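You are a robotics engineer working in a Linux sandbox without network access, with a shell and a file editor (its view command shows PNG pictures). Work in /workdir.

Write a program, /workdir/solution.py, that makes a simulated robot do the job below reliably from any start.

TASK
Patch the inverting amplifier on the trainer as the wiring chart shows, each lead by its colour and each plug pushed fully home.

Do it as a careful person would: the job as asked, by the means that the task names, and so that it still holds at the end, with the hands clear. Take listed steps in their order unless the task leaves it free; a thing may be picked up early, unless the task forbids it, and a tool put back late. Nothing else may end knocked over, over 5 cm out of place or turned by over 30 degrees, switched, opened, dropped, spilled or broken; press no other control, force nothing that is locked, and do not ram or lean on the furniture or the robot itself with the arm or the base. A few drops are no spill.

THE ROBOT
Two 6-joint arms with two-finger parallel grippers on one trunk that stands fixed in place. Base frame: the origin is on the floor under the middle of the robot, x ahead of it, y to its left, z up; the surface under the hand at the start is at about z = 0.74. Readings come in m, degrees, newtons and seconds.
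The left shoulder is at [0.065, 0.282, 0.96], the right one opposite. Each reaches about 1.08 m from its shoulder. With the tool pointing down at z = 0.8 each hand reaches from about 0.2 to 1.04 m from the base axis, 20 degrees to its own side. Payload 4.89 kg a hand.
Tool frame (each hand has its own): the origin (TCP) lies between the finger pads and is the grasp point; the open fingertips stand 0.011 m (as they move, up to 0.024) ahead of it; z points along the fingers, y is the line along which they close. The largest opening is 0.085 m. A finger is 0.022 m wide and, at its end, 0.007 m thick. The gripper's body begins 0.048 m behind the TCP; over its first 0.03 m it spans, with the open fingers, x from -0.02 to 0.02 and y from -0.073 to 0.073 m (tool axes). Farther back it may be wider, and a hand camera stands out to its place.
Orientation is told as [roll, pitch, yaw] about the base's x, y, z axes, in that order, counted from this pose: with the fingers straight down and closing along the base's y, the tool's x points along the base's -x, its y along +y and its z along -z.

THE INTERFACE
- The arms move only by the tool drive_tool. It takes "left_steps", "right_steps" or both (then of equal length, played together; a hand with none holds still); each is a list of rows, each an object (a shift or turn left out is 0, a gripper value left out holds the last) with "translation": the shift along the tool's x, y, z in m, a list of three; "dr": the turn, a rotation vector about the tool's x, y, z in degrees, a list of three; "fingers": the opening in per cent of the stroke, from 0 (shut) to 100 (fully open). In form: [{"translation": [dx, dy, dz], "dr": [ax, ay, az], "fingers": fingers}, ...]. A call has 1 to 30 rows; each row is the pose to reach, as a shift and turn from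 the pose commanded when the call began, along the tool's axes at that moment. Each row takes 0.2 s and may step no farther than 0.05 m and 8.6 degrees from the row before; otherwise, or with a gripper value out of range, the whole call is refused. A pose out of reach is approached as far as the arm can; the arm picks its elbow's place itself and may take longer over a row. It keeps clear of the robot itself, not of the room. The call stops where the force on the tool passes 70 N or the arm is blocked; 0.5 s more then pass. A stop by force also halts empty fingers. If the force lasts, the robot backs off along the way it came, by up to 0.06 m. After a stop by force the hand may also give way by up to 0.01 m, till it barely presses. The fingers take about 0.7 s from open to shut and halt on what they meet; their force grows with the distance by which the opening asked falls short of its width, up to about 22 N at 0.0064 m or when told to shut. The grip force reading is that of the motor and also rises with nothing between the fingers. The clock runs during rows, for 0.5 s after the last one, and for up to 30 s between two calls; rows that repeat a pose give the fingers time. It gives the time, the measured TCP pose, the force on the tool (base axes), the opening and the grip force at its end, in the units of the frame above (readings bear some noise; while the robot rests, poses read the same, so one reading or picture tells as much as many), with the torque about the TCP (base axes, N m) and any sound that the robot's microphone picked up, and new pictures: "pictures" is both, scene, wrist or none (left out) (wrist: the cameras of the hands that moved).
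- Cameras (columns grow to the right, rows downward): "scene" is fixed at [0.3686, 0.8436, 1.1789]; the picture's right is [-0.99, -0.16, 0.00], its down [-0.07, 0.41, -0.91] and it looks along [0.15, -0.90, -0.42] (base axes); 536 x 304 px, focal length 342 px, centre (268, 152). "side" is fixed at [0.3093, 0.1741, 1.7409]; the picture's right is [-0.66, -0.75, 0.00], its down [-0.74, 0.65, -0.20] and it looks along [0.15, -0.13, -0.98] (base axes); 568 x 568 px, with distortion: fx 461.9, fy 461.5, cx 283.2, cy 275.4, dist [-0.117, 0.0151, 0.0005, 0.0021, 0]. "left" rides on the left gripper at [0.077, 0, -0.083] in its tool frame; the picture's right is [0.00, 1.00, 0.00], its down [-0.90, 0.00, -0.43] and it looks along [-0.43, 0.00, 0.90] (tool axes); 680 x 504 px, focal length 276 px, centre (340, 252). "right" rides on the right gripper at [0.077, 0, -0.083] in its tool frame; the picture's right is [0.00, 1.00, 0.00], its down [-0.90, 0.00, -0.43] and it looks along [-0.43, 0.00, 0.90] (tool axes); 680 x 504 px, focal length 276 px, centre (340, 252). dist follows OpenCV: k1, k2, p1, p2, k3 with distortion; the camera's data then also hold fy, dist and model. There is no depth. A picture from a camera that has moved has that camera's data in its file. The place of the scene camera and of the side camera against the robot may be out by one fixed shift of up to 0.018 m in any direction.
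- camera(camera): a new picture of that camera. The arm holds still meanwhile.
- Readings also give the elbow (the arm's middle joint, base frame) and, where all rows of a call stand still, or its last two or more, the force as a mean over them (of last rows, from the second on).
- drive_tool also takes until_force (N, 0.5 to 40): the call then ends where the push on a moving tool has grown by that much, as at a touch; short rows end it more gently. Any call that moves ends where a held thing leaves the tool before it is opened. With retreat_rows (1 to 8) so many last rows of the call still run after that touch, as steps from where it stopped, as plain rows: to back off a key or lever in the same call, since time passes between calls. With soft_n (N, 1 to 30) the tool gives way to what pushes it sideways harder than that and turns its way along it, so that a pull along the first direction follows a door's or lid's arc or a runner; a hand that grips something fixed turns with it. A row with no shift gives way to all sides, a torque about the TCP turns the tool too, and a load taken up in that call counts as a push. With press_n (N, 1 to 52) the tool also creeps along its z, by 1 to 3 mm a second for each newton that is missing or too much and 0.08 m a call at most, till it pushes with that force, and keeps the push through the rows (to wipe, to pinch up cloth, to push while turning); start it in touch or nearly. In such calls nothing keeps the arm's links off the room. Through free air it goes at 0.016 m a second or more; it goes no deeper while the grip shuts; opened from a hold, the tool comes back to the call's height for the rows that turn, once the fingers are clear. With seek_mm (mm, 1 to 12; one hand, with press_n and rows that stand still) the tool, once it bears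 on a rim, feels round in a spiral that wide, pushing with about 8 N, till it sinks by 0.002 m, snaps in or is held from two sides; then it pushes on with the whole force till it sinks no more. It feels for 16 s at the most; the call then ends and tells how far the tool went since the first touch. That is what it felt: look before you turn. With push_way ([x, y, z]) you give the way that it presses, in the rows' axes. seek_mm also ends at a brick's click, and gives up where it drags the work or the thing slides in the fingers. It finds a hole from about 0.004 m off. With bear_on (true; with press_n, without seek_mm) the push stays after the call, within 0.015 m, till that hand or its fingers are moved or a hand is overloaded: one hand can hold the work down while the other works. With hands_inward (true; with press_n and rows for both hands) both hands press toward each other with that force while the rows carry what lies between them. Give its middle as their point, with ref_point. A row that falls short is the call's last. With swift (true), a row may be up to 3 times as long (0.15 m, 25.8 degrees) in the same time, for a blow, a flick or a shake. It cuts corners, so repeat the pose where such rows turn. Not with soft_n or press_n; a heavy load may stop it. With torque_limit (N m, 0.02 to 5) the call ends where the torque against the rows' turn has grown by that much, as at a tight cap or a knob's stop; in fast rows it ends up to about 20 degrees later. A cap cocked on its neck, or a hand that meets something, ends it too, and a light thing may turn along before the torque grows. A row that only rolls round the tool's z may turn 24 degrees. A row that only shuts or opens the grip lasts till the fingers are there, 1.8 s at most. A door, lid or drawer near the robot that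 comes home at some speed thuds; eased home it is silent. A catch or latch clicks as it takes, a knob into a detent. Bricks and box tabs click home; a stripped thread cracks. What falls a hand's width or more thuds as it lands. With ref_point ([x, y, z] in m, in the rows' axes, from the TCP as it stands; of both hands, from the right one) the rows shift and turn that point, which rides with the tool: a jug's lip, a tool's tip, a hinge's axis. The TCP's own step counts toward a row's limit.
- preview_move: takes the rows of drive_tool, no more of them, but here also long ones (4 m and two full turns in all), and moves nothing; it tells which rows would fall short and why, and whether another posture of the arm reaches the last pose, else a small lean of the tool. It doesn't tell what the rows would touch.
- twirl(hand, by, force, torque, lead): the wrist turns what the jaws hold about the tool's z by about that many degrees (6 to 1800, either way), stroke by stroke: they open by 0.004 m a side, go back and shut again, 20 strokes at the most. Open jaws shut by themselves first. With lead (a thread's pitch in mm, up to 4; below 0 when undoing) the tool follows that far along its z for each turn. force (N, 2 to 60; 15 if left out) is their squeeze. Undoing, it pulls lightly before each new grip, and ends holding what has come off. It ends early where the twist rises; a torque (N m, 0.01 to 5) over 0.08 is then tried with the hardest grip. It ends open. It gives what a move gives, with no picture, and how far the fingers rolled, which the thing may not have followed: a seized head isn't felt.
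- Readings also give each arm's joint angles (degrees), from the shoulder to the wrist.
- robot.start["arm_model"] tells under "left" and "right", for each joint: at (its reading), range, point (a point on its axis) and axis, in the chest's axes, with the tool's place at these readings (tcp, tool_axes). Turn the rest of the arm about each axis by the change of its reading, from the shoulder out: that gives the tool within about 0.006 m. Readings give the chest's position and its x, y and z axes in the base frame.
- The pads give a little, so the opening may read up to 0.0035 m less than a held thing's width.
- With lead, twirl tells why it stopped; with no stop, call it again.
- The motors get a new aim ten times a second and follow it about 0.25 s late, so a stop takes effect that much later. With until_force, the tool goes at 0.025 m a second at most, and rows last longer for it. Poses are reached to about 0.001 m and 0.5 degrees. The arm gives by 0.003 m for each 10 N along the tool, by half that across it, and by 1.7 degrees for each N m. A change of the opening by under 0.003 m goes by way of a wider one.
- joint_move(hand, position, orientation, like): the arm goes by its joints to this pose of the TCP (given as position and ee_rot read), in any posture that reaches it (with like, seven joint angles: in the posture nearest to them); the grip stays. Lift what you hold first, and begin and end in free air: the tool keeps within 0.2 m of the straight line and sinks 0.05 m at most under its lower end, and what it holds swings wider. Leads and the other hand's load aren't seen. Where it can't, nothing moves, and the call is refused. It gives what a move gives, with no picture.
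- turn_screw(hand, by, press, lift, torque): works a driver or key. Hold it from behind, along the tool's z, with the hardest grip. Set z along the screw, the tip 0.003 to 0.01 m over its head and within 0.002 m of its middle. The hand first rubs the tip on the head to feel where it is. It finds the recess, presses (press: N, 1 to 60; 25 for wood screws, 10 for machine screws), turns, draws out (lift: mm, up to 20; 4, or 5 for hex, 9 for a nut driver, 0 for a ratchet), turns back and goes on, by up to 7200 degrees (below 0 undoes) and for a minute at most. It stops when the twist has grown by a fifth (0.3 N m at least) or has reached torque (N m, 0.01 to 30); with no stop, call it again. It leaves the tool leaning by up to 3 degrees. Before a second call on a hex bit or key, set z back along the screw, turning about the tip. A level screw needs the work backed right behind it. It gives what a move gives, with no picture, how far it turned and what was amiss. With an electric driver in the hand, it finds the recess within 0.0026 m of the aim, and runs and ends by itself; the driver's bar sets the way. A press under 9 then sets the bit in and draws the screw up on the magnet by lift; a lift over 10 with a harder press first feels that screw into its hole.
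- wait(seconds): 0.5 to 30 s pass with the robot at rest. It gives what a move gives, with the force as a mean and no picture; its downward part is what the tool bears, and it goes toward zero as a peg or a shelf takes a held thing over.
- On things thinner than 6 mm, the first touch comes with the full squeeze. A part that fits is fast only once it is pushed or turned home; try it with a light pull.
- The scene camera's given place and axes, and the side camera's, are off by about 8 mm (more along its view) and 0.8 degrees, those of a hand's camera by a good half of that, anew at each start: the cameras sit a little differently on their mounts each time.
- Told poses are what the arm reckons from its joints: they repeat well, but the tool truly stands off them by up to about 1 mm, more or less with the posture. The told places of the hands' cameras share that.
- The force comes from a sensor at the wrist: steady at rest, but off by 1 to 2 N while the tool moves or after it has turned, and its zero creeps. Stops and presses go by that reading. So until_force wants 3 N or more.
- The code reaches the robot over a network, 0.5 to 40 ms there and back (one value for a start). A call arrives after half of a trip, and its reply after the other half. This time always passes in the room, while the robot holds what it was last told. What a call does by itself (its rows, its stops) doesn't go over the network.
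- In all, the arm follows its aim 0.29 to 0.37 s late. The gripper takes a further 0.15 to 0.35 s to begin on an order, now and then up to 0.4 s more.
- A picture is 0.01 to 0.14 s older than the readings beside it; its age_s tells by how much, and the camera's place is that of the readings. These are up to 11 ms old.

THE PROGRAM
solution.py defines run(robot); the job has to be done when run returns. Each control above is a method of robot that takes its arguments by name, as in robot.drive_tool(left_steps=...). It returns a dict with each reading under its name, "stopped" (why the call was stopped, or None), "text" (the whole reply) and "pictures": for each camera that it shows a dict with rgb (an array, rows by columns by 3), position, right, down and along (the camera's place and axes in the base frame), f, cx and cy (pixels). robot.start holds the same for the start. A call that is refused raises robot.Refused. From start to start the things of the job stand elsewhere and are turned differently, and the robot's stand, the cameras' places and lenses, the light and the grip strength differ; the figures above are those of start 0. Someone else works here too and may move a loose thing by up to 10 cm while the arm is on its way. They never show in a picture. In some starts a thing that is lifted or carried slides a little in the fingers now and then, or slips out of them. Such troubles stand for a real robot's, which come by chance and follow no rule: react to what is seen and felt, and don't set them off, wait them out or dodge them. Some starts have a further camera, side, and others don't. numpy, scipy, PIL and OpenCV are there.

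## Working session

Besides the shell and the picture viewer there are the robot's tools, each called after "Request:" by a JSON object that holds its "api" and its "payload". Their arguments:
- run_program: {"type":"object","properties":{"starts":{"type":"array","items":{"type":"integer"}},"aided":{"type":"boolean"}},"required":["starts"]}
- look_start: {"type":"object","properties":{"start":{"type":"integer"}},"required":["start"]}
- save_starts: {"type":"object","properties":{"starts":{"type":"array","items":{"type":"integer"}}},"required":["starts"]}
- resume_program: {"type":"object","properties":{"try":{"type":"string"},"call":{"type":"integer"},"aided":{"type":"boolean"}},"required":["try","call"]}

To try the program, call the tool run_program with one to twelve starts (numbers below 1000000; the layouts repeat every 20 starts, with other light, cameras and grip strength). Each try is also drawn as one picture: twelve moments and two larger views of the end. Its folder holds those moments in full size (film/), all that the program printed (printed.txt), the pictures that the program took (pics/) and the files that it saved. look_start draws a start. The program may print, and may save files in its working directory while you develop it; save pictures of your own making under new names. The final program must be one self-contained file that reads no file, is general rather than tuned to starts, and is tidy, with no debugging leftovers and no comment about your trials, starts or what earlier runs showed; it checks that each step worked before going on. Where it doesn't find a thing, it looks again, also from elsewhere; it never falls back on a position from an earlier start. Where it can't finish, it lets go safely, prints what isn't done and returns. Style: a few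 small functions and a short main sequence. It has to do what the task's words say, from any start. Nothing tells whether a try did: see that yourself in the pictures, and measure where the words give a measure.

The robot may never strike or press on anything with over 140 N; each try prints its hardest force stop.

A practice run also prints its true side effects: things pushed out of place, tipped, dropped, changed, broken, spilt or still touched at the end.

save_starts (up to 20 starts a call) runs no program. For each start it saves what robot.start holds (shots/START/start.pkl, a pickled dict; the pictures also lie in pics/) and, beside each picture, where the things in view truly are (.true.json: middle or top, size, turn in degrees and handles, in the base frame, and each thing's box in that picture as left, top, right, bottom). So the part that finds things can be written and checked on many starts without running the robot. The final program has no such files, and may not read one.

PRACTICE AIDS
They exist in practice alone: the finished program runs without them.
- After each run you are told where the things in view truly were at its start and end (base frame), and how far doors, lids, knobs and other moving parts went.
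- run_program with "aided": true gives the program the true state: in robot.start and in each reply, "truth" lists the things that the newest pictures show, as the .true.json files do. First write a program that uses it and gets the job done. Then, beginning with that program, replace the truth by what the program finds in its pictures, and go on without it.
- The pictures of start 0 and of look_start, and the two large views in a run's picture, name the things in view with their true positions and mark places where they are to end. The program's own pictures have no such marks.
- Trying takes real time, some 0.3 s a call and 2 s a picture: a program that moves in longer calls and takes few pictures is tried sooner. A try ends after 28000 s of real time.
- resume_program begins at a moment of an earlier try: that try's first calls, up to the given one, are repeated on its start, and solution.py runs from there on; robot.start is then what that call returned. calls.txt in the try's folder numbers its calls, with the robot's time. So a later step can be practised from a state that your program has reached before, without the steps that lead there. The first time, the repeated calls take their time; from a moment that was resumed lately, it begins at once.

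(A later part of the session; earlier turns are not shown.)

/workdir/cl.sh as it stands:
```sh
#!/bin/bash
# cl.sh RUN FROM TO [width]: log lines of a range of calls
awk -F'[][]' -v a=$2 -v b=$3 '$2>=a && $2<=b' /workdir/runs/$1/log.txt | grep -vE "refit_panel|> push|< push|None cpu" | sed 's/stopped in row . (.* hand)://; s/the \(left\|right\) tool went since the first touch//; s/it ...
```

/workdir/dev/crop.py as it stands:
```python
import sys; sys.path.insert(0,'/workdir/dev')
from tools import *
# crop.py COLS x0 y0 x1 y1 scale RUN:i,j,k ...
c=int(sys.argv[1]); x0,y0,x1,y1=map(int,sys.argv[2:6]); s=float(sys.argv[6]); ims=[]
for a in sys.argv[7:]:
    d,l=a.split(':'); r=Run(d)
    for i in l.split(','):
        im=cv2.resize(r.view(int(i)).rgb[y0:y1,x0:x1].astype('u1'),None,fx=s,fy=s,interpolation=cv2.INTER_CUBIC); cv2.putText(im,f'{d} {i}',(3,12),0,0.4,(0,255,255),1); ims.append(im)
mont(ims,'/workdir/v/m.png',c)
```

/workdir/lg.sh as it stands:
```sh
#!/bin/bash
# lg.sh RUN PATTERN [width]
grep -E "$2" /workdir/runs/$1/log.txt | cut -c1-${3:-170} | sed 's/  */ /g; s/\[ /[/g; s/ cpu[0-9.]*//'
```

Request:
{"api": "run_program", "payload": {"starts": [30,31,32,33,34,35,36,37,38,27], "aided": true}}

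```text
start 30: the program ran to its end; ended at 788 s after 367 calls; force stops 0; side effects: none; picture: runs/019_start30/film.png
truly, at the start (base frame, m): red patch lead middle [0.59, -0.222, 0.742]; red patch plug middle [0.542, -0.131, 0.745], turned 110.0 degrees; red patch plug middle [0.581, -0.12, 0.745], turned 109.0 degrees; blue patch lead middle [0.399, 0.478, 0.742]; blue patch plug middle [0.386, 0.376, 0.745], turned 104.0 degrees; blue patch plug middle [0.426, 0.378, 0.745], turned 89.0 degrees; black patch lead middle [0.482, 0.483, 0.742]; black patch plug middle [0.5, 0.382, 0.745], turned 101.0 degrees; black patch plug middle [0.537, 0.397, 0.745], turned 119.0 degrees; yellow patch lead middle [0.339, 0.496, 0.742]; yellow patch plug middle [0.3, 0.401, 0.745], turned 88.0 degrees; yellow patch plug middle [0.339, 0.393, 0.745], turned 73.0 degrees; green patch lead middle [0.46, -0.2, 0.742]; green patch plug middle [0.441, -0.099, 0.745], turned 80.0 degrees; green patch plug middle [0.481, -0.1, 0.745], turned 97.0 degrees; orange patch lead middle [0.629, 0.516, 0.742]
truly, at the end (base frame, m): red patch lead middle [0.593, 0.22, 0.815]; red patch plug middle [0.542, 0.155, 0.8], turned 57.0 degrees; red patch plug middle [0.546, 0.28, 0.8], turned -62.0 degrees; blue patch lead middle [0.567, 0.205, 0.833]; blue patch plug middle [0.501, 0.282, 0.8], turned 134.0 degrees; blue patch plug middle [0.541, 0.111, 0.8], turned -106.0 degrees; black patch lead middle [0.535, 0.274, 0.838]; black patch plug middle [0.456, 0.283, 0.801], turned -178.0 degrees; black patch plug middle [0.519, 0.201, 0.8], turned -63.0 degrees; yellow patch lead middle [0.44, 0.22, 0.858]; yellow patch plug middle [0.394, 0.286, 0.8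], turned 98.0 degrees; yellow patch plug middle [0.391, 0.186, 0.8], turned 179.0 degrees; green patch lead middle [0.47, 0.131, 0.843]; green patch plug middle [0.389, 0.135, 0.8], turned 0.0 degrees; green patch plug middle [0.469, 0.203, 0.8], turned -90.0 degrees; orange patch lead middle [0.457, 0.083, 0.843]

start 31: the program ran to its end; ended at 594 s after 265 calls; force stops 0; side effects: tr orange lead a is still touched; picture: runs/019_start31/film.png
truly, at the start (base frame, m): red patch lead middle [0.665, -0.37, 0.744]; red patch plug middle [0.657, -0.268, 0.745], turned -167.0 degrees; red patch plug middle [0.697, -0.272, 0.745], turned 158.0 degrees; blue patch lead middle [0.524, 0.314, 0.744]; blue patch plug middle [0.516, 0.214, 0.745], turned 179.0 degrees; blue patch plug middle [0.556, 0.214, 0.745], turned 137.0 degrees; black patch lead middle [0.603, 0.312, 0.743]; black patch plug middle [0.592, 0.209, 0.745], turned 95.0 degrees; black patch plug middle [0.631, 0.214, 0.745], turned -94.0 degrees; yellow patch lead middle [0.464, 0.34, 0.743]; yellow patch plug middle [0.403, 0.253, 0.745], turned 89.0 degrees; yellow patch plug middle [0.438, 0.244, 0.745], turned -136.0 degrees; green patch lead middle [0.617, -0.379, 0.742]; green patch plug middle [0.55, -0.302, 0.745], turned 112.0 degrees; green patch plug middle [0.585, -0.282, 0.745], turned 134.0 degrees; orange patch lead middle [0.644, 0.313, 0.743]
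truly, at the end (base frame, m): red patch lead middle [0.712, 0.053, 0.816]; red patch plug middle [0.666, -0.015, 0.8], turned 62.0 degrees; red patch plug middle [0.662, 0.11, 0.8], turned -59.0 degrees; blue patch lead middle [0.687, 0.036, 0.831]; blue patch plug middle [0.617, 0.109, 0.8], turned 137.0 degrees; blue patch plug middle [0.668, -0.06, 0.8], turned -103.0 degrees; black patch lead middle [0.654, 0.098, 0.837]; black patch plug middle [0.572, 0.107, 0.8], turned 161.0 degrees; black patch plug middle [0.64, 0.029, 0.8], turned -62.0 degrees; yellow patch lead middle [0.505, 0.276, 0.743]; yellow patch plug middle [0.402, 0.263, 0.747], turned 176.0 degrees; yellow patch plug middle [0.42, 0.242, 0.745], turned 33.0 degrees; green patch lead middle [0.617, -0.379, 0.742]; green patch plug middle [0.55, -0.302, 0.745], turned 112.0 degrees; green patch plug middle [0.585, -0.282, 0.745], turned 136.0 degrees; orange patch lead middle [0.613, 0.315, 0.755]
RuntimeError: gave up

start 32: the program ran to its end; ended at 792 s after 361 calls; force stops 0; side effects: none; picture: runs/019_start32/film.png
truly, at the start (base frame, m): red patch lead middle [0.55, -0.203, 0.742]; red patch plug middle [0.591, -0.109, 0.745], turned 58.0 degrees; red patch plug middle [0.624, -0.132, 0.745], turned 57.0 degrees; blue patch lead middle [0.451, 0.518, 0.743]; blue patch plug middle [0.451, 0.417, 0.745], turned -63.0 degrees; blue patch plug middle [0.491, 0.421, 0.745], turned 84.0 degrees; black patch lead middle [0.587, 0.481, 0.742]; black patch plug middle [0.544, 0.387, 0.745], turned 67.0 degrees; black patch plug middle [0.583, 0.378, 0.745], turned 108.0 degrees; yellow patch lead middle [0.394, 0.496, 0.744]; yellow patch plug middle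 [0.356, 0.397, 0.745], turned 50.0 degrees; yellow patch plug middle [0.395, 0.397, 0.745], turned -7.0 degrees; green patch lead middle [0.472, -0.174, 0.742]; green patch plug middle [0.482, -0.071, 0.745], turned 64.0 degrees; green patch plug middle [0.52, -0.083, 0.745], turned 81.0 degrees; orange patch lead middle [0.654, 0.512, 0.742]
truly, at the end (base frame, m): red patch lead middle [0.656, 0.213, 0.814]; red patch plug middle [0.604, 0.15, 0.8], turned 56.0 degrees; red patch plug middle [0.612, 0.275, 0.8], turned -62.0 degrees; blue patch lead middle [0.63, 0.199, 0.83]; blue patch plug middle [0.567, 0.278, 0.8], turned 132.0 degrees; blue patch plug middle [0.601, 0.105, 0.8], turned -109.0 degrees; black patch lead middle [0.602, 0.265, 0.838]; black patch plug middle [0.522, 0.281, 0.8], turned 156.0 degrees; black patch plug middle [0.582, 0.197, 0.8], turned -64.0 degrees; yellow patch lead middle [0.505, 0.23, 0.824]; yellow patch plug middle [0.46, 0.285, 0.8], turned 26.0 degrees; yellow patch plug middle [0.454, 0.185, 0.8], turned -94.0 degrees; green patch lead middle [0.531, 0.128, 0.843]; green patch plug middle [0.451, 0.135, 0.8], turned -2.0 degrees; green patch plug middle [0.532, 0.2, 0.8], turned -91.0 degrees; orange patch lead middle [0.519, 0.082, 0.842]

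start 33: the program ran to its end; ended at 1222 s after 540 calls; force stops 0; side effects: none; picture: runs/019_start33/film.png
truly, at the start (base frame, m): red patch lead middle [0.584, -0.336, 0.742]; red patch plug middle [0.535, -0.246, 0.745], turned 111.0 degrees; red patch plug middle [0.573, -0.234, 0.745], turned 110.0 degrees; blue patch lead middle [0.402, 0.341, 0.744]; blue patch plug middle [0.401, 0.232, 0.745], turned 13.0 degrees; blue patch plug middle [0.437, 0.252, 0.745], turned 29.0 degrees; black patch lead middle [0.472, 0.326, 0.742]; black patch plug middle [0.495, 0.225, 0.745], turned 119.0 degrees; black patch plug middle [0.531, 0.242, 0.745], turned 133.0 degrees; yellow patch lead middle [0.366, 0.37, 0.742]; yellow patch plug middle [0.314, 0.281, 0.745], turned 72.0 degrees; yellow patch plug middle [0.352, 0.268, 0.745], turned 101.0 degrees; green patch lead middle [0.447, -0.37, 0.742]; green patch plug middle [0.452, -0.267, 0.745], turned 67.0 degrees; green patch plug middle [0.491, -0.277, 0.745], turned 83.0 degrees; orange patch lead middle [0.642, 0.342, 0.742]
truly, at the end (base frame, m): red patch lead middle [0.534, 0.059, 0.802]; red patch plug middle [0.497, -0.006, 0.8], turned 64.0 degrees; red patch plug middle [0.488, 0.119, 0.8], turned -57.0 degrees; blue patch lead middle [0.516, 0.046, 0.831]; blue patch plug middle [0.443, 0.116, 0.8], turned 139.0 degrees; blue patch plug middle [0.5, -0.051, 0.8], turned -101.0 degrees; black patch lead middle [0.476, 0.107, 0.823]; black patch plug middle [0.398, 0.113, 0.8], turned 164.0 degrees; black patch plug middle [0.469, 0.037, 0.8], turned -56.0 degrees; yellow patch lead middle [0.468, 0.269, 0.761]; yellow patch plug middle [0.53, 0.295, 0.745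], turned -6.0 degrees; yellow patch plug middle [0.496, 0.316, 0.747], turned 46.0 degrees; green patch lead middle [0.428, -0.038, 0.843]; green patch plug middle [0.347, -0.041, 0.8], turned 6.0 degrees; green patch plug middle [0.419, 0.034, 0.8], turned -84.0 degrees; orange patch lead middle [0.421, -0.086, 0.842]
RuntimeError: gave up

start 34: the program ran to its end; ended at 1261 s after 579 calls; force stops 0; side effects: tr green lead a is still touched; tr green lead b is still touched; picture: runs/019_start34/film.png
truly, at the start (base frame, m): red patch lead middle [0.565, -0.249, 0.742]; red patch plug middle [0.556, -0.147, 0.745], turned 88.0 degrees; red patch plug middle [0.596, -0.151, 0.745], turned 86.0 degrees; blue patch lead middle [0.383, 0.451, 0.742]; blue patch plug middle [0.369, 0.349, 0.745], turned 103.0 degrees; blue patch plug middle [0.408, 0.351, 0.745], turned 88.0 degrees; black patch lead middle [0.455, 0.426, 0.742]; black patch plug middle [0.452, 0.323, 0.745], turned 89.0 degrees; black patch plug middle [0.491, 0.33, 0.745], turned 107.0 degrees; yellow patch lead middle [0.253, 0.447, 0.742]; yellow patch plug middle [0.239, 0.345, 0.745], turned 103.0 degrees; yellow patch plug middle [0.279, 0.348, 0.745], turned 87.0 degrees; green patch lead middle [0.368, -0.254, 0.742]; green patch plug middle [0.387, -0.153, 0.745], turned 59.0 degrees; green patch plug middle [0.424, -0.168, 0.745], turned 75.0 degrees; orange patch lead middle [0.543, 0.426, 0.742]
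truly, at the end (base frame, m): red patch lead middle [0.486, 0.146, 0.808]; red patch plug middle [0.445, 0.078, 0.8], turned 61.0 degrees; red patch plug middle [0.441, 0.203, 0.8], turned -58.0 degrees; blue patch lead middle [0.464, 0.126, 0.839]; blue patch plug middle [0.396, 0.201, 0.8], turned 108.0 degrees; blue patch plug middle [0.446, 0.033, 0.8], turned -104.0 degrees; black patch lead middle [0.429, 0.196, 0.832]; black patch plug middle [0.351, 0.2, 0.8], turned -169.0 degrees; black patch plug middle [0.418, 0.122, 0.8], turned -59.0 degrees; yellow patch lead middle [0.253, 0.447, 0.742]; yellow patch plug middle [0.239, 0.345, 0.745], turned 103.0 degrees; yellow patch plug middle [0.279, 0.348, 0.745], turned 87.0 degrees; green patch lead middle [0.393, 0.384, 1.113]; green patch plug middle [0.385, 0.392, 0.945], turned 79.0 degrees; green patch plug middle [0.395, 0.429, 1.227], turned -170.0 degrees; orange patch lead middle [0.365, 0.0, 0.836]
RuntimeError: gave up

start 35: the program ran to its end; ended at 777 s after 358 calls; force stops 0; side effects: none; picture: runs/019_start35/film.png
truly, at the start (base frame, m): red patch lead middle [0.68, -0.188, 0.742]; red patch plug middle [0.686, -0.085, 0.745], turned 78.0 degrees; red patch plug middle [0.725, -0.096, 0.745], turned 80.0 degrees; blue patch lead middle [0.578, 0.527, 0.742]; blue patch plug middle [0.567, 0.425, 0.745], turned 105.0 degrees; blue patch plug middle [0.607, 0.429, 0.745], turned 90.0 degrees; black patch lead middle [0.655, 0.494, 0.742]; black patch plug middle [0.652, 0.391, 0.745], turned 89.0 degrees; black patch plug middle [0.692, 0.398, 0.745], turned 108.0 degrees; yellow patch lead middle [0.436, 0.477, 0.742]; yellow patch plug middle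 [0.446, 0.374, 0.745], turned 117.0 degrees; yellow patch plug middle [0.484, 0.386, 0.745], turned 103.0 degrees; green patch lead middle [0.622, -0.19, 0.743]; green patch plug middle [0.589, -0.093, 0.745], turned 23.0 degrees; green patch plug middle [0.628, -0.086, 0.745], turned 22.0 degrees; orange patch lead middle [0.789, 0.486, 0.742]
truly, at the end (base frame, m): red patch lead middle [0.741, 0.194, 0.816]; red patch plug middle [0.684, 0.133, 0.8], turned 52.0 degrees; red patch plug middle [0.699, 0.258, 0.8], turned -67.0 degrees; blue patch lead middle [0.713, 0.181, 0.831]; blue patch plug middle [0.655, 0.263, 0.8], turned 128.0 degrees; blue patch plug middle [0.679, 0.089, 0.8], turned -113.0 degrees; black patch lead middle [0.688, 0.248, 0.838]; black patch plug middle [0.61, 0.268, 0.8], turned 152.0 degrees; black patch plug middle [0.665, 0.181, 0.8], turned -69.0 degrees; yellow patch lead middle [0.595, 0.209, 0.843]; yellow patch plug middle [0.548, 0.276, 0.8], turned 112.0 degrees; yellow patch plug middle [0.536, 0.177, 0.8], turned 173.0 degrees; green patch lead middle [0.61, 0.115, 0.843]; green patch plug middle [0.53, 0.127, 0.8], turned -6.0 degrees; green patch plug middle [0.615, 0.187, 0.8], turned -95.0 degrees; orange patch lead middle [0.594, 0.069, 0.842]

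start 36: the program ran to its end; ended at 829 s after 379 calls; force stops 0; side effects: none; picture: runs/019_start36/film.png
truly, at the start (base frame, m): red patch lead middle [0.507, -0.283, 0.742]; red patch plug middle [0.525, -0.181, 0.745], turned 68.0 degrees; red patch plug middle [0.562, -0.196, 0.745], turned 72.0 degrees; blue patch lead middle [0.431, 0.427, 0.742]; blue patch plug middle [0.395, 0.331, 0.745], turned 90.0 degrees; blue patch plug middle [0.434, 0.324, 0.745], turned 76.0 degrees; black patch lead middle [0.539, 0.449, 0.742]; black patch plug middle [0.48, 0.365, 0.745], turned 56.0 degrees; black patch plug middle [0.516, 0.349, 0.745], turned 74.0 degrees; yellow patch lead middle [0.337, 0.469, 0.742]; yellow patch plug middle [0.301, 0.373, 0.745], turned 90.0 degrees; yellow patch plug middle [0.34, 0.366, 0.745], turned 74.0 degrees; green patch lead middle [0.458, -0.243, 0.743]; green patch plug middle [0.449, -0.145, 0.745], turned -117.0 degrees; green patch plug middle [0.485, -0.14, 0.745], turned 105.0 degrees; orange patch lead middle [0.625, 0.426, 0.742]
truly, at the end (base frame, m): red patch lead middle [0.569, 0.146, 0.811]; red patch plug middle [0.514, 0.087, 0.8], turned 51.0 degrees; red patch plug middle [0.531, 0.211, 0.8], turned -67.0 degrees; blue patch lead middle [0.543, 0.133, 0.833]; blue patch plug middle [0.486, 0.217, 0.8], turned 128.0 degrees; blue patch plug middle [0.509, 0.042, 0.8], turned -113.0 degrees; black patch lead middle [0.519, 0.204, 0.837]; black patch plug middle [0.442, 0.223, 0.8], turned 165.0 degrees; black patch plug middle [0.496, 0.135, 0.8], turned -69.0 degrees; yellow patch lead middle [0.423, 0.161, 0.852]; yellow patch plug middle [0.38, 0.231, 0.8],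 turned 103.0 degrees; yellow patch plug middle [0.367, 0.132, 0.8], turned 172.0 degrees; green patch lead middle [0.435, 0.065, 0.842]; green patch plug middle [0.36, 0.082, 0.8], turned -15.0 degrees; green patch plug middle [0.446, 0.141, 0.8], turned -95.0 degrees; orange patch lead middle [0.422, 0.023, 0.842]

start 37: the program ran to its end; ended at 819 s after 373 calls; force stops 0; side effects: none; picture: runs/019_start37/film.png
truly, at the start (base frame, m): red patch lead middle [0.534, -0.327, 0.742]; red patch plug middle [0.537, -0.224, 0.745], turned 81.0 degrees; red patch plug middle [0.576, -0.233, 0.745], turned 80.0 degrees; blue patch lead middle [0.438, 0.377, 0.742]; blue patch plug middle [0.42, 0.276, 0.745], turned 101.0 degrees; blue patch plug middle [0.46, 0.276, 0.745], turned 86.0 degrees; black patch lead middle [0.529, 0.409, 0.742]; black patch plug middle [0.493, 0.312, 0.745], turned 70.0 degrees; black patch plug middle [0.532, 0.305, 0.745], turned 89.0 degrees; yellow patch lead middle [0.368, 0.412, 0.742]; yellow patch plug middle [0.345, 0.311, 0.745], turned 97.0 degrees; yellow patch plug middle [0.385, 0.31, 0.745], turned 82.0 degrees; green patch lead middle [0.45, -0.309, 0.742]; green patch plug middle [0.436, -0.207, 0.745], turned 78.0 degrees; green patch plug middle [0.476, -0.209, 0.745], turned 94.0 degrees; orange patch lead middle [0.651, 0.392, 0.742]
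truly, at the end (base frame, m): red patch lead middle [0.566, 0.094, 0.814]; red patch plug middle [0.51, 0.034, 0.8], turned 52.0 degrees; red patch plug middle [0.526, 0.158, 0.8], turned -67.0 degrees; blue patch lead middle [0.539, 0.081, 0.832]; blue patch plug middle [0.481, 0.163, 0.8], turned 129.0 degrees; blue patch plug middle [0.505, -0.011, 0.8], turned -112.0 degrees; black patch lead middle [0.515, 0.149, 0.838]; black patch plug middle [0.437, 0.169, 0.8], turned 154.0 degrees; black patch plug middle [0.491, 0.082, 0.8], turned -69.0 degrees; yellow patch lead middle [0.419, 0.108, 0.85]; yellow patch plug middle [0.375, 0.177, 0.8], turned 103.0 degrees; yellow patch plug middle [0.362, 0.078, 0.8], turned 173.0 degrees; green patch lead middle [0.436, 0.016, 0.838]; green patch plug middle [0.356, 0.028, 0.8], turned -4.0 degrees; green patch plug middle [0.442, 0.088, 0.8], turned -95.0 degrees; orange patch lead middle [0.419, -0.031, 0.835]

start 38: the program ran to its end; ended at 785 s after 366 calls; force stops 0; side effects: none; picture: runs/019_start38/film.png
truly, at the start (base frame, m): red patch lead middle [0.671, -0.241, 0.742]; red patch plug middle [0.62, -0.152, 0.745], turned 112.0 degrees; red patch plug middle [0.658, -0.139, 0.745], turned 110.0 degrees; blue patch lead middle [0.507, 0.513, 0.742]; blue patch plug middle [0.484, 0.413, 0.745], turned 98.0 degrees; blue patch plug middle [0.524, 0.412, 0.745], turned 83.0 degrees; black patch lead middle [0.583, 0.521, 0.742]; black patch plug middle [0.57, 0.419, 0.745], turned 84.0 degrees; black patch plug middle [0.61, 0.422, 0.745], turned 102.0 degrees; yellow patch lead middle [0.441, 0.478, 0.742]; yellow patch plug middle [0.409, 0.38, 0.745], turned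 92.0 degrees; yellow patch plug middle [0.448, 0.375, 0.745], turned 76.0 degrees; green patch lead middle [0.545, -0.213, 0.742]; green patch plug middle [0.529, -0.111, 0.745], turned 79.0 degrees; green patch plug middle [0.569, -0.113, 0.745], turned 95.0 degrees; orange patch lead middle [0.806, 0.464, 0.742]
truly, at the end (base frame, m): red patch lead middle [0.702, 0.192, 0.816]; red patch plug middle [0.654, 0.125, 0.8], turned 60.0 degrees; red patch plug middle [0.652, 0.25, 0.8], turned -59.0 degrees; blue patch lead middle [0.676, 0.176, 0.83]; blue patch plug middle [0.607, 0.249, 0.8], turned 136.0 degrees; blue patch plug middle [0.655, 0.08, 0.8], turned -105.0 degrees; black patch lead middle [0.642, 0.239, 0.838]; black patch plug middle [0.562, 0.248, 0.8], turned 161.0 degrees; black patch plug middle [0.629, 0.169, 0.8], turned -60.0 degrees; yellow patch lead middle [0.556, 0.187, 0.843]; yellow patch plug middle [0.5, 0.247, 0.8], turned 121.0 degrees; yellow patch plug middle [0.502, 0.147, 0.8], turned -179.0 degrees; green patch lead middle [0.584, 0.096, 0.843]; green patch plug middle [0.503, 0.097, 0.8], turned 3.0 degrees; green patch plug middle [0.579, 0.168, 0.8], turned -86.0 degrees; orange patch lead middle [0.573, 0.048, 0.842]

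start 27: the program ran to its end; ended at 855 s after 390 calls; force stops 0; side effects: none; picture: runs/019_start27/film.png
truly, at the start (base frame, m): red patch lead middle [0.649, -0.374, 0.743]; red patch plug middle [0.7, -0.287, 0.745], turned -132.0 degrees; red patch plug middle [0.723, -0.302, 0.745], turned 64.0 degrees; blue patch lead middle [0.539, 0.313, 0.742]; blue patch plug middle [0.554, 0.211, 0.745], turned 119.0 degrees; blue patch plug middle [0.591, 0.224, 0.745], turned 105.0 degrees; black patch lead middle [0.639, 0.339, 0.742]; black patch plug middle [0.641, 0.236, 0.745], turned 92.0 degrees; black patch plug middle [0.68, 0.244, 0.745], turned 110.0 degrees; yellow patch lead middle [0.432, 0.297, 0.742]; yellow patch plug middle [0.456, 0.197, 0.745], turned 140.0 degrees; yellow patch plug middle [0.492, 0.214, 0.745], turned 126.0 degrees; green patch lead middle [0.623, -0.365, 0.744]; green patch plug middle [0.603, -0.272, 0.745], turned 110.0 degrees; green patch plug middle [0.646, -0.258, 0.745], turned 99.0 degrees; orange patch lead middle [0.761, 0.34, 0.742]
truly, at the end (base frame, m): red patch lead middle [0.749, 0.054, 0.808]; red patch plug middle [0.709, -0.014, 0.8], turned 63.0 degrees; red patch plug middle [0.7, 0.11, 0.8], turned -56.0 degrees; blue patch lead middle [0.728, 0.037, 0.832]; blue patch plug middle [0.655, 0.107, 0.8], turned 139.0 degrees; blue patch plug middle [0.712, -0.059, 0.8], turned -101.0 degrees; black patch lead middle [0.691, 0.1, 0.836]; black patch plug middle [0.611, 0.104, 0.8], turned 164.0 degrees; black patch plug middle [0.681, 0.029, 0.8], turned -57.0 degrees; yellow patch lead middle [0.607, 0.043, 0.841]; yellow patch plug middle [0.549, 0.1, 0.8],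 turned 124.0 degrees; yellow patch plug middle [0.556, 0.0, 0.8], turned -176.0 degrees; green patch lead middle [0.63, -0.048, 0.831]; green patch plug middle [0.559, -0.05, 0.8], turned 96.0 degrees; green patch plug middle [0.631, 0.025, 0.8], turned -174.0 degrees; orange patch lead middle [0.632, -0.094, 0.833]
```

```bash
cd /workdir; for s in 30 31 32 33 34 35 36 37 38 27; do echo == $s; ./lg.sh 019_start$s "TROUBLE|PREVIEW|shares|hook|real" 150; done
```

```text
== 30
[200] TROUBLE purple the trainer has moved
[366] shares 0.8303407
[367] real 1625 52
== 31
[238] TROUBLE orange the fingers came down on something
[247] TROUBLE orange the fingers came down on something
[256] TROUBLE orange the fingers came down on something
[265] TROUBLE orange the fingers came down on something
[265] real 1115 41
== 32
[360] shares 0.8959503
[361] real 1604 47
== 33
[354] TROUBLE yellow a plug does not go home
[420] TROUBLE yellow the plugs keep slipping
[486] TROUBLE yellow the plugs keep slipping
[540] TROUBLE yellow no plug is seen hanging free
[540] real 2552 81
== 34
[333] TROUBLE green a plug does not go home
[414] TROUBLE green the plugs keep slipping
[495] TROUBLE green the plugs keep slipping
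[579] TROUBLE green the plugs keep slipping
[579] real 2619 75
== 35
[357] shares 0.89379364
[358] real 1617 47
== 36
[378] shares 0.9078639
[379] real 1726 50
== 37
[372] shares 0.88855565
[373] real 1633 53
== 38
[365] shares 0.83958024
[366] real 1681 51
== 27
[47] TROUBLE red the fingers came down on something
[389] shares 0.7589926
[390] real 1738 53
```

```bash
cd /workdir && ./cl.sh 019_start31 228 265 230 | grep -vE "> (find_plugs|choose|patch|pick_up)|^.{0,8}! " | head -70; ./lg.sh 019_start30 "< calibrate"; ./cl.sh 019_start30 196 206 150
```

```text
[228] t489 l [0.7173, -0.0177, 0.9662] F[0.1, -0.3, -0.3] w0.0239 | r [0.3948, -0.1299, 0.9651] F[0.1, 0.3, -0.6] w0.0239 {'until_force': 4} 
[229] t491 l [0.7174, -0.0177, 0.9895] F[0.3, -0.2, -0.2] w0.0239 | r [0.3947, -0.1303, 0.9898] F[0.1, -0.4, -0.3] w0.0239 {'until_force': 4} 
[230] t498 l [0.616, 0.2867, 1.0013] F[4.0, -0.3, -2.4] w0.0239 | r [0.5633, -0.3389, 1.0017] F[0.3, 1.1, -1.0] w0.0237 
[231] t500 l [0.5972, 0.347, 1.0045] F[4.6, -0.7, -3.5] w0.0239 | r [0.5966, -0.3814, 1.0037] F[0.1, 1.1, -1.0] w0.0237 
[232] pic 68 left
[232] < find_plugs [P([0.6769 0.2457 0.7454] [ 0.625 -0.781 0. ] d0.10), P([0.6934 0.26 0.7454] [ 0.843 -0.537 0. ] d0.10), P([0.6437 0.2921 0.7454] [ 0.734 -0.679 0. ] d0.24), P([0.5778 0.3473 0.7454] [-0.764 0.645 0. ] d0.26)] c
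[233] pic 69 right
[233] < find_plugs [] cpu0.0
[233] > meeting_spot [., {left: P([-0.0052 -0. 0.0256] [ 0.574 -0. 0.819] d0.00)}, [0.6769 0.2457 0.7454]]
[233] < meeting_spot [0.6262 0.283 0.9304] cpu0.5
[233] < choose_pick [left, P([0.6769 0.2457 0.7454] [ 0.625 -0.781 0. ] d0.10), 35] cpu0.7
[234] t506 r [0.5486, -0.5197, 1.1495] F[0.4, 0.6, -1.2] w0.0237 
[235] t509 l [0.6182, 0.3197, 0.8227] F[4.4, -1.1, -3.5] w0.0237 
[236] pic 70 left
[236] < find_plugs [P([0.6771 0.2454 0.7454] [ 0.625 -0.781 0. ] d0.07)] cpu0.2
[237] t511 l [0.6661, 0.2587, 0.7849] F[3.9, -1.3, -3.8] w0.0239 
[238] t512 l [0.6656, 0.2592, 0.7736] F[0.1, -0.1, 1.4] w0.0239 {'until_force': 5} FORCE 
[238] TROUBLE orange the fingers came down on something
[239] t522 l [0.6662, 0.2603, 0.9901] F[-0.2, 0.2, -0.7] w0.0239 {'until_force': 4} 
[240] t526 l [0.5967, 0.3477, 1.0037] F[1.1, 1.0, 0.5] w0.0239 | r [0.5962, -0.3805, 1.0042] F[0.0, 0.8, -0.7] w0.0237 
[241] pic 71 left
[241] < find_plugs [P([0.6769 0.2455 0.7454] [ 0.623 -0.782 0. ] d0.08), P([0.6931 0.2602 0.7454] [ 0.846 -0.532 0. ] d0.08), P([0.6435 0.292 0.7454] [ 0.739 -0.674 0. ] d0.24), P([0.578 0.3471 0.7454] [-0.764 0.645 0. ] d0.28)] c
[242] pic 72 right
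[242] < find_plugs [] cpu0.0
[242] > meeting_spot [., {left: P([-0.0052 0. 0.0256] [ 0.574 -0. 0.819] d0.00)}, [0.6769 0.2455 0.7454]]
[242] < meeting_spot [0.6262 0.283 0.9304] cpu0.8
[242] < choose_pick [left, P([0.6769 0.2455 0.7454] [ 0.623 -0.782 0. ] d0.08), 35] cpu1.1
[243] t533 r [0.5504, -0.5206, 1.1505] F[-0.2, 1.0, -1.6] w0.0237 
[244] t536 l [0.6188, 0.3186, 0.8234] F[0.5, 0.4, 0.9] w0.0239 
[245] pic 73 left
[245] < find_plugs [P([0.677 0.2454 0.7454] [ 0.612 -0.791 0. ] d0.08)] cpu0.2
[246] t538 l [0.666, 0.2598, 0.7843] F[-0.3, -0.2, 0.1] w0.0237 
[247] t540 l [0.6663, 0.2601, 0.7738] F[0.2, -0.8, 1.7] w0.0237 {'until_force': 5} FORCE 
[247] TROUBLE orange the fingers came down on something
[248] t549 l [0.6657, 0.2595, 0.99] F[-0.1, 0.1, -0.7] w0.0239 {'until_force': 4} 
[249] t553 l [0.5971, 0.3474, 1.0044] F[0.8, 0.7, 0.8] w0.0239 | r [0.596, -0.3814, 1.0037] F[0.3, 1.6, -0.9] w0.0237 
[250] pic 74 left
[250] < find_plugs [P([0.677 0.2456 0.7454] [ 0.626 -0.78 0. ] d0.09), P([0.6934 0.2601 0.7454] [ 0.841 -0.541 0. ] d0.09), P([0.6464 0.2893 0.7454] [ 0.757 -0.653 0. ] d0.26), P([0.577 0.3482 0.7454] [-0.765 0.643 0. ] d0.28)] cp
[251] pic 75 right
[251] < find_plugs [] cpu0.0
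[251] > meeting_spot [., {left: P([-0.0052 -0. 0.0256] [0.574 0. 0.819] d0.00)}, [0.6934 0.2601 0.7454]]
[251] < meeting_spot [0.6262 0.283 0.9304] cpu0.8
[251] < choose_pick [left, P([0.6934 0.2601 0.7454] [ 0.841 -0.541 0. ] d0.09), 35] cpu0.9
[252] t560 r [0.5504, -0.5202, 1.1498] F[0.0, 0.9, -1.7] w0.0237 
[253] t564 l [0.6145, 0.3114, 0.8226] F[0.7, 0.5, 0.5] w0.0237 
[254] pic 76 left
[254] < find_plugs [P([0.6929 0.2602 0.7454] [ 0.845 -0.534 0. ] d0.07)] cpu0.3
[255] t566 l [0.6779, 0.2696, 0.7845] F[-0.3, -0.1, 0.2] w0.0237 
[256] t567 l [0.6778, 0.2698, 0.774] F[0.5, -0.7, 1.5] w0.0239 {'until_force': 5} FORCE 
[256] TROUBLE orange the fingers came down on something
[257] t577 l [0.6777, 0.2698, 0.9898] F[-0.2, 0.3, -0.9] w0.0239 {'until_force': 4} 
[258] t581 l [0.5966, 0.3467, 1.0039] F[0.9, 1.1, 0.2] w0.0239 | r [0.5958, -0.3813, 1.0039] F[0.5, 1.4, -0.2] w0.0237 
[259] pic 77 left
[259] < find_plugs [P([0.6771 0.2455 0.7454] [ 0.631 -0.776 0. ] d0.09), P([0.6932 0.2604 0.7454] [ 0.843 -0.537 0. ] d0.09), P([0.6445 0.2915 0.7454] [ 0.739 -0.674 0. ] d0.26), P([0.5773 0.3475 0.7454] [-0.765 0.644 0. ] d0.29)]
[260] pic 78 right
[260] < find_plugs [] cpu0.0
[260] > meeting_spot [., {left: P([-0.0052 0. 0.0256] [0.574 0. 0.819] d0.00)}, [0.6932 0.2604 0.7454]]
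[260] < meeting_spot [0.6262 0.283 0.9304] cpu0.5
[260] < choose_pick [left, P([0.6932 0.2604 0.7454] [ 0.843 -0.537 0. ] d0.09), 35] cpu0.6
[261] t587 r [0.5502, -0.5207, 1.1497] F[0.3, 1.1, -1.8] w0.0237 
[262] t590 l [0.6141, 0.3109, 0.8233] F[0.6, 0.7, 0.4] w0.0237 
[263] pic 79 left
[263] < find_plugs [P([0.6931 0.2605 0.7454] [ 0.849 -0.529 0. ] d0.07)] cpu0.2
[264] t593 l [0.678, 0.2698, 0.7842] F[0.1, 0.4, 0.2] w0.0237 
[265] t594 l [0.6779, 0.2701, 0.7737] F[0.0, 0.1, 1.1] w0.0239 {'until_force': 5} FORCE 
[265] TROUBLE orange the fingers came down on something
[265] Traceback (most recent call last):
[265] real 1115 cpu 41
[36] < calibrate F([0.4712 0.1462 0.7909] z[0. 0. 1.] h-0.6)
[196] t407 l [0.4955, -0.1383, 0.9526] F[1.3, 2.0, 2.6] w0.0113 
[196] > socket_headings [., purple]
[196] room 0.012499999999999999 (20, 30)
[197] < socket_headings {left: -140.1, right: -10.08} cpu0.7
[197] > carry_over [., purple, {left: -140.1, right: -10.08}]
[198] t413 l [0.5076, 0.0713, 1.018] F[1.9, 2.5, 3.4] w0.0113 | r [0.3691, 0.0258, 1.0182] F[-3.2, -0.3, -1.4] w0.0107 
[199] pic 60 left
[200] pic 61 right
[200] ! carry_over Trouble('the trainer has moved')
[200] ! patch Trouble('the trainer has moved')
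[200] TROUBLE purple the trainer has moved
[200] > patch [., purple]
[200] > meeting_spot [., {right: P([-0.0055 -0. 0.0259] [0.574 0. 0.819] d0.00), left: P([-0.0025 -0. 0.0238] [0.575 0. 0.818] d0.00)}, [0.3691 0.0258
[200] < meeting_spot [ 0.501 -0.1424 0.9298] cpu0.8
[200] > socket_headings [., purple]
[200] room 0.012499999999999999 (20, 30)
[201] < socket_headings {left: -141.1, right: -11.11} cpu0.6
[201] > carry_over [., purple, {left: -141.1, right: -11.11}]
[202] t417 l [0.5057, 0.0819, 1.0168] F[2.3, 2.5, 3.5] w0.0113 | r [0.3668, 0.0388, 1.0165] F[-2.9, 0.0, -2.2] w0.0107 
[203] pic 62 left
[204] pic 63 right
[205] t424 l [0.506, 0.0815, 0.8617] F[-0.1, 0.3, 0.0] w0.0107 | r [0.3667, 0.0386, 0.8622] F[0.3, -0.1, 0.0] w0.0107 {'until_force': 8} 
[205] > insert [., purple, left, -141.1]
[206] pic 64 left
```

```bash
cd /workdir && python dev/crop.py 2 160 100 520 340 2 019_start31:68,70; ./lg.sh 019_start31 "> pick_up"; python - <<'E'
import pickle
S=pickle.load(open('/workdir/runs/019_start30/state.pkl','rb')); last=None
import numpy as np
for k in sorted(S):
    p=pickle.loads(S[k])['panel']; a=np.round(p[0],4).tolist()
    if a!=last: print(k,a,round(np.degrees(np.arctan2(p[1][1][0],p[1][0][0])),2)); last=a
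E
```

```text
[39] > pick_up [., red]
[84] > pick_up [., blue]
[139] > pick_up [., black]
[183] > pick_up [., purple]
[229] > pick_up [., orange]
[239] > pick_up [., orange]
[248] > pick_up [., orange]
[257] > pick_up [., orange]
39 [0.4712, 0.1462, 0.7909] -0.6
66 [0.4716, 0.1456, 0.791] -0.51
69 [0.4718, 0.146, 0.7909] -0.42
75 [0.4718, 0.146, 0.7908] -0.47
110 [0.4718, 0.1458, 0.791] -0.51
113 [0.4717, 0.1461, 0.791] -0.69
119 [0.4717, 0.1461, 0.7909] -0.79
154 [0.4717, 0.1463, 0.7911] -0.65
157 [0.4713, 0.1465, 0.7909] -0.6
163 [0.4713, 0.1466, 0.7908] -0.58
200 [0.471, 0.1576, 0.7898] -1.6
204 [0.4711, 0.1576, 0.7901] -1.59
207 [0.4713, 0.1577, 0.7904] -1.49
213 [0.4711, 0.1577, 0.7906] -1.58
249 [0.4715, 0.1575, 0.7905] -1.44
252 [0.4727, 0.158, 0.7904] -1.57
258 [0.4728, 0.1579, 0.7905] -1.69
293 [0.4715, 0.1575, 0.7904] -1.53
296 [0.4727, 0.1575, 0.7902] -1.64
302 [0.4721, 0.1578, 0.7904] -1.58
337 [0.4717, 0.1576, 0.7903] -1.62
340 [0.4724, 0.1579, 0.7904] -1.72
346 [0.4719, 0.1577, 0.7907] -1.65
```

View /workdir/v/m.png

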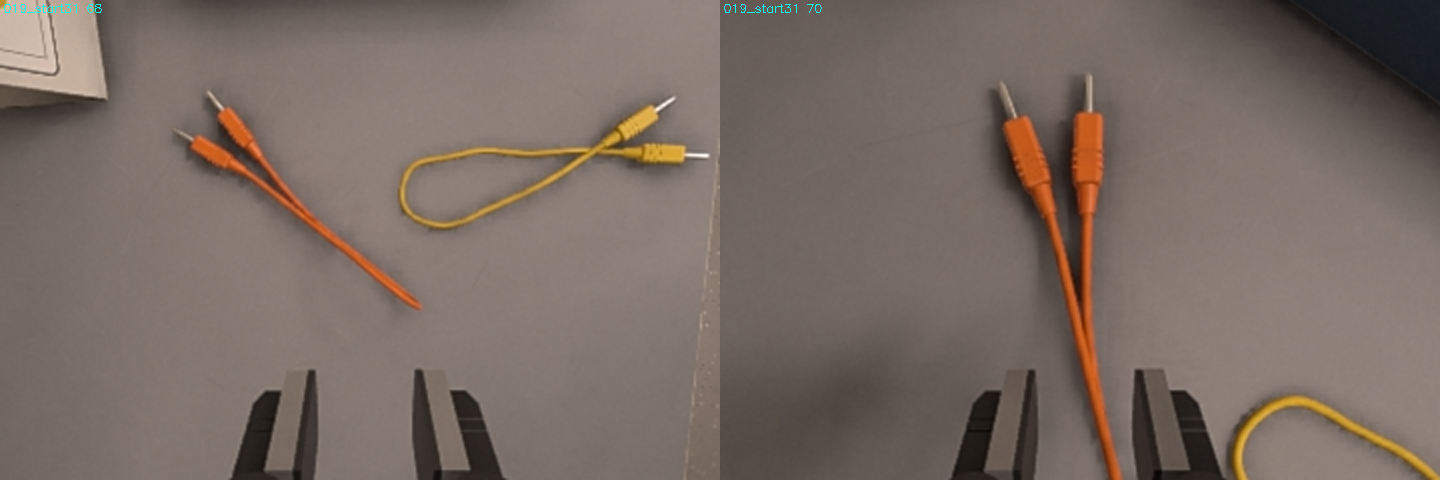

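```bash
cd /workdir && ./cl.sh 019_start30 155 190 190 | grep -vE "> |pic|< (find|meet)" | head -60
```

```text
[155] t325 l [0.4336, 0.2718, 0.8632] F[0.4, -0.1, 0.2] w0.0113 | r [0.5242, 0.1774, 0.8634] F[0.2, 0.0, -0.5] w0.0107 {'until_force': 8} 
[158] t326 l [0.4333, 0.2717, 0.8421] F[0.3, 0.0, -0.6] w0.0107 
[159] t332 l [0.4323, 0.2724, 0.8219] F[0.8, 0.1, 1.2] w0.0107 {'press_n': 16, 'seek_mm': 6} sank {'': [-0.0011, 0.0, -0.0067], 'heard': 'snap'}
[160] t334 l [0.4319, 0.2724, 0.8214] F[-0.1, 0.7, 21.9] w0.0107 
[161] t335 l [0.4326, 0.2724, 0.8217] F[1.6, 0.2, 0.7] w0.0107 
[161] spring 0.3 sank 0.5 push 21 rest -0.5
[161] low 0.2
[164] t336 r [0.5241, 0.1777, 0.842] F[0.3, 0.0, 0.4] w0.0107 
[165] t342 r [0.5256, 0.1748, 0.821] F[0.7, 0.7, 2.0] w0.0107 {'press_n': 16, 'seek_mm': 6} sank {'': [0.0014, -0.0027, -0.0155], 'heard': 'snap'}
[166] t343 r [0.5259, 0.1746, 0.8207] F[-3.7, -2.7, 20.0] w0.0107 
[167] t345 r [0.5261, 0.1746, 0.8206] F[-4.6, -2.8, 24.5] w0.0113 
[168] t346 r [0.5258, 0.175, 0.8209] F[-0.9, 1.4, 0.9] w0.0113 
[168] spring 0.3 sank 0.4 push 22 rest -1.1
[168] low 0.9
[169] t348 l [0.4327, 0.2724, 0.8218] F[0.1, 0.1, 0.0] w0.0241 | r [0.5258, 0.175, 0.8209] F[0.1, -0.3, -0.2] w0.0241 
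[170] t349 l [0.4278, 0.2724, 0.8282] F[0.2, -0.4, -0.1] w0.0241 | r [0.5309, 0.1654, 0.8356] F[0.0, 0.5, 0.1] w0.0241 {'until_force': 4} {'left hand out of reach, approached as far as the a
[171] t350 l [0.4279, 0.2727, 0.8289] F[-0.4, -0.1, 0.2] w0.0241 | r [0.5309, 0.1658, 0.852] F[-0.2, -0.4, 0.0] w0.0241 {'until_force': 4} {'left hand out of reach, approached as far as the 
[172] t352 l [0.428, 0.2727, 0.8288] F[0.1, 0.1, 0.0] w0.0241 | r [0.5308, 0.1658, 0.8676] F[0.3, -0.2, -0.1] w0.0241 {'until_force': 4} {'left hand out of reach, approached as far as the ar
[173] t358 l [0.467, 0.4889, 0.9888] F[-1.8, -2.0, -3.7] w0.0244 | r [0.4765, -0.182, 0.9923] F[3.7, -1.2, -1.9] w0.0241 
[174] t360 l [0.4709, 0.5116, 1.0039] F[-1.8, -2.2, -4.1] w0.0244 | r [0.4716, -0.2184, 1.0045] F[5.0, -1.7, -2.4] w0.0241 
[177] t366 l [0.5502, 0.519, 1.1497] F[-0.4, -0.4, -1.4] w0.0244 
[178] t369 r [0.3544, -0.2204, 0.8236] F[5.0, -1.9, -1.1] w0.0241 
[180] t371 r [0.3482, -0.1457, 0.7845] F[5.3, -1.2, -0.3] w0.0241 
[181] t373 r [0.3486, -0.1457, 0.7651] F[-0.1, -0.8, 0.6] w0.0241 {'until_force': 5} 
[182] t374 r [0.3485, -0.1457, 0.7651] F[0.1, -0.4, 1.0] w0.0107 
[183] t377 r [0.3498, -0.166, 0.8646] F[-0.1, -0.1, -0.4] w0.0107 
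[184] t382 r [0.3502, -0.1667, 1.1408] F[0.1, -0.7, 0.3] w0.0107 
[185] t389 l [0.4304, -0.0514, 1.1453] F[1.1, 1.4, 1.8] w0.0244 | r [0.4868, -0.207, 1.2166] F[-4.8, 1.1, -1.2] w0.0113 
[186] t390 l [0.4266, -0.0702, 1.1463] F[1.2, 1.6, 1.6] w0.0244 | r [0.492, -0.2081, 1.2182] F[-4.6, 0.8, -0.3] w0.0113 
[187] t392 l [0.4266, -0.0701, 1.1463] F[1.0, 1.7, 1.6] w0.0244 
[189] t397 l [0.4308, -0.1417, 1.103] F[0.6, 0.4, -0.2] w0.0244 
```

```bash
cd /workdir && ./cl.sh 019_start33 322 356 190 | grep -vE "> (find|meet|choo)|pic|< (meet)" | head -70
```

```text
[323] t727 r [0.3872, 0.277, 1.1015] F[0.1, 0.0, -0.2] w0.0239 
[325] t730 r [0.4446, 0.2189, 1.1009] F[-1.0, 0.6, 0.2] w0.0239 
[327] < find_plugs [P([0.4561 0.2895 0.9399] [-0.012 0.022 -1. ] d0.06)] cpu1.4
[327] < spot_hanging P([0.4561 0.2895 0.9399] [-0.012 0.022 -1. ] d0.06) cpu1.5
[327] > take_hanging [., right, P([0.4561 0.2895 0.9399] [-0.012 0.022 -1. ] d0.06)]
[328] t734 r [0.4437, 0.2245, 0.9563] F[-0.4, 1.0, 0.5] w0.045 
[329] t735 r [0.4543, 0.2744, 0.9572] F[-0.4, 1.0, 0.4] w0.045 
[330] t737 r [0.4541, 0.2745, 0.9574] F[-0.4, 1.1, 0.3] w0.0112 
[330] > socket_headings [., yellow]
[330] room 0.004432243155717617 (10, 90)
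[331] INHAND right new ax/lat/face [ 1. -1.2 -2.7]
[331] < socket_headings {left: -75.71, right: 4.289} cpu0.7
[331] > carry_over [., yellow, {left: -75.71, right: 4.289}]
[332] t744 l [0.3302, 0.1267, 1.0172] F[0.2, -3.2, 2.2] w0.0109 | r [0.3288, 0.0067, 1.0178] F[0.1, 0.1, 0.1] w0.0109 
[334] SHAPE yellow [ 47. -13. 60.] top 91
[335] t751 l [0.3299, 0.1267, 0.8627] F[-0.4, -0.2, 0.0] w0.0109 | r [0.3289, 0.0057, 0.8619] F[0.4, -0.3, 0.0] w0.0109 {'until_force': 8} 
[335] INHAND right CHANGE ax/lat/face [ 1.1 1. -2.5]
[335] > insert [., yellow, left, -75.71]
[338] t753 l [0.3315, 0.1262, 0.8413] F[-0.1, -0.3, 0.8] w0.0109 
[339] t758 l [0.3314, 0.1276, 0.8201] F[-0.4, -0.8, 1.3] w0.0109 {'press_n': 16, 'seek_mm': 6} sank {'': [-0.0006, 0.0008, -0.0109], 'heard': 'snap'}
[340] t758 l [0.3313, 0.1278, 0.8199] F[-1.7, 1.5, 15.9] w0.0109 {'left hand out of reach, approached as far as the arm can': "row 1 (row 1: the arm would meet the robot's body; short by 0.0
[341] t760 l [0.3313, 0.1278, 0.8198] F[-1.5, 1.3, 19.4] w0.0109 
[342] t761 l [0.3313, 0.1278, 0.8198] F[-1.6, 1.4, 19.4] w0.0109 
[343] t762 l [0.3313, 0.1278, 0.8198] F[-1.5, 1.6, 19.7] w0.0109 
[344] t764 l [0.3315, 0.1272, 0.829] F[-0.2, 0.2, -3.9] w0.0109 
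[344] spring 9.2 sank 0.3 push 18 rest -5.2
[344] low -7.8
[345] t766 l [0.3317, 0.1271, 0.8616] F[-0.2, 0.1, 0.4] w0.0109 {'until_force': 30} {'heard': 'pop'}
[348] t772 l [0.3456, 0.1273, 0.8382] F[-0.1, -0.2, 0.4] w0.0109 
[349] t774 l [0.3316, 0.1267, 0.8419] F[0.4, -0.2, 0.3] w0.0109 
[350] t780 l [0.3315, 0.1277, 0.8196] F[1.1, 0.6, 2.3] w0.0109 {'press_n': 16, 'seek_mm': 6} sank {'left hand out of reach, approached as far as the arm can': "row 2 (row 2: the arm would me
[351] t781 l [0.3315, 0.1277, 0.8196] F[0.9, 0.3, 1.3] w0.0109 {'left hand out of reach, approached as far as the arm can': "row 1 (row 1: the arm would meet the robot's body; short by 0.009
[352] t782 l [0.3315, 0.1277, 0.8196] F[0.5, 0.3, 1.3] w0.0109 {'left hand out of reach, approached as far as the arm can': "row 1 (row 1: the arm would meet the robot's body; short by 0.009
[353] t783 l [0.3313, 0.1278, 0.8372] F[-0.4, -0.1, 0.0] w0.0109 {'heard': 'pop'}
[353] spring 17.6 sank 0.0 push -1 rest -2.3
[353] low -15.9
[354] t785 l [0.3311, 0.1279, 0.8614] F[0.3, 0.4, -0.4] w0.0109 {'until_force': 30} 
[354] ! insert Trouble('a plug does not go home')
[354] ! patch Trouble('a plug does not go home')
[354] TROUBLE yellow a plug does not go home
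[355] t791 l [0.3311, 0.1278, 0.9907] F[0.8, -0.4, 0.3] w0.0109 | r [0.3288, 0.0055, 0.9906] F[0.1, 0.0, -0.9] w0.0109 {'until_force': 20} 
[355] INHAND left new ax/lat/face [-0.7 -0.4 -0.2]
[355] > patch [., yellow]
[355] > hang_out [., right, [0.457 0.2892 0.9303]]
[356] t796 l [0.4535, 0.3081, 0.9734] F[0.4, 0.3, 0.7] w0.0109 | r [0.4471, 0.2349, 1.2181] F[-0.6, 0.6, -0.1] w0.0112 
```

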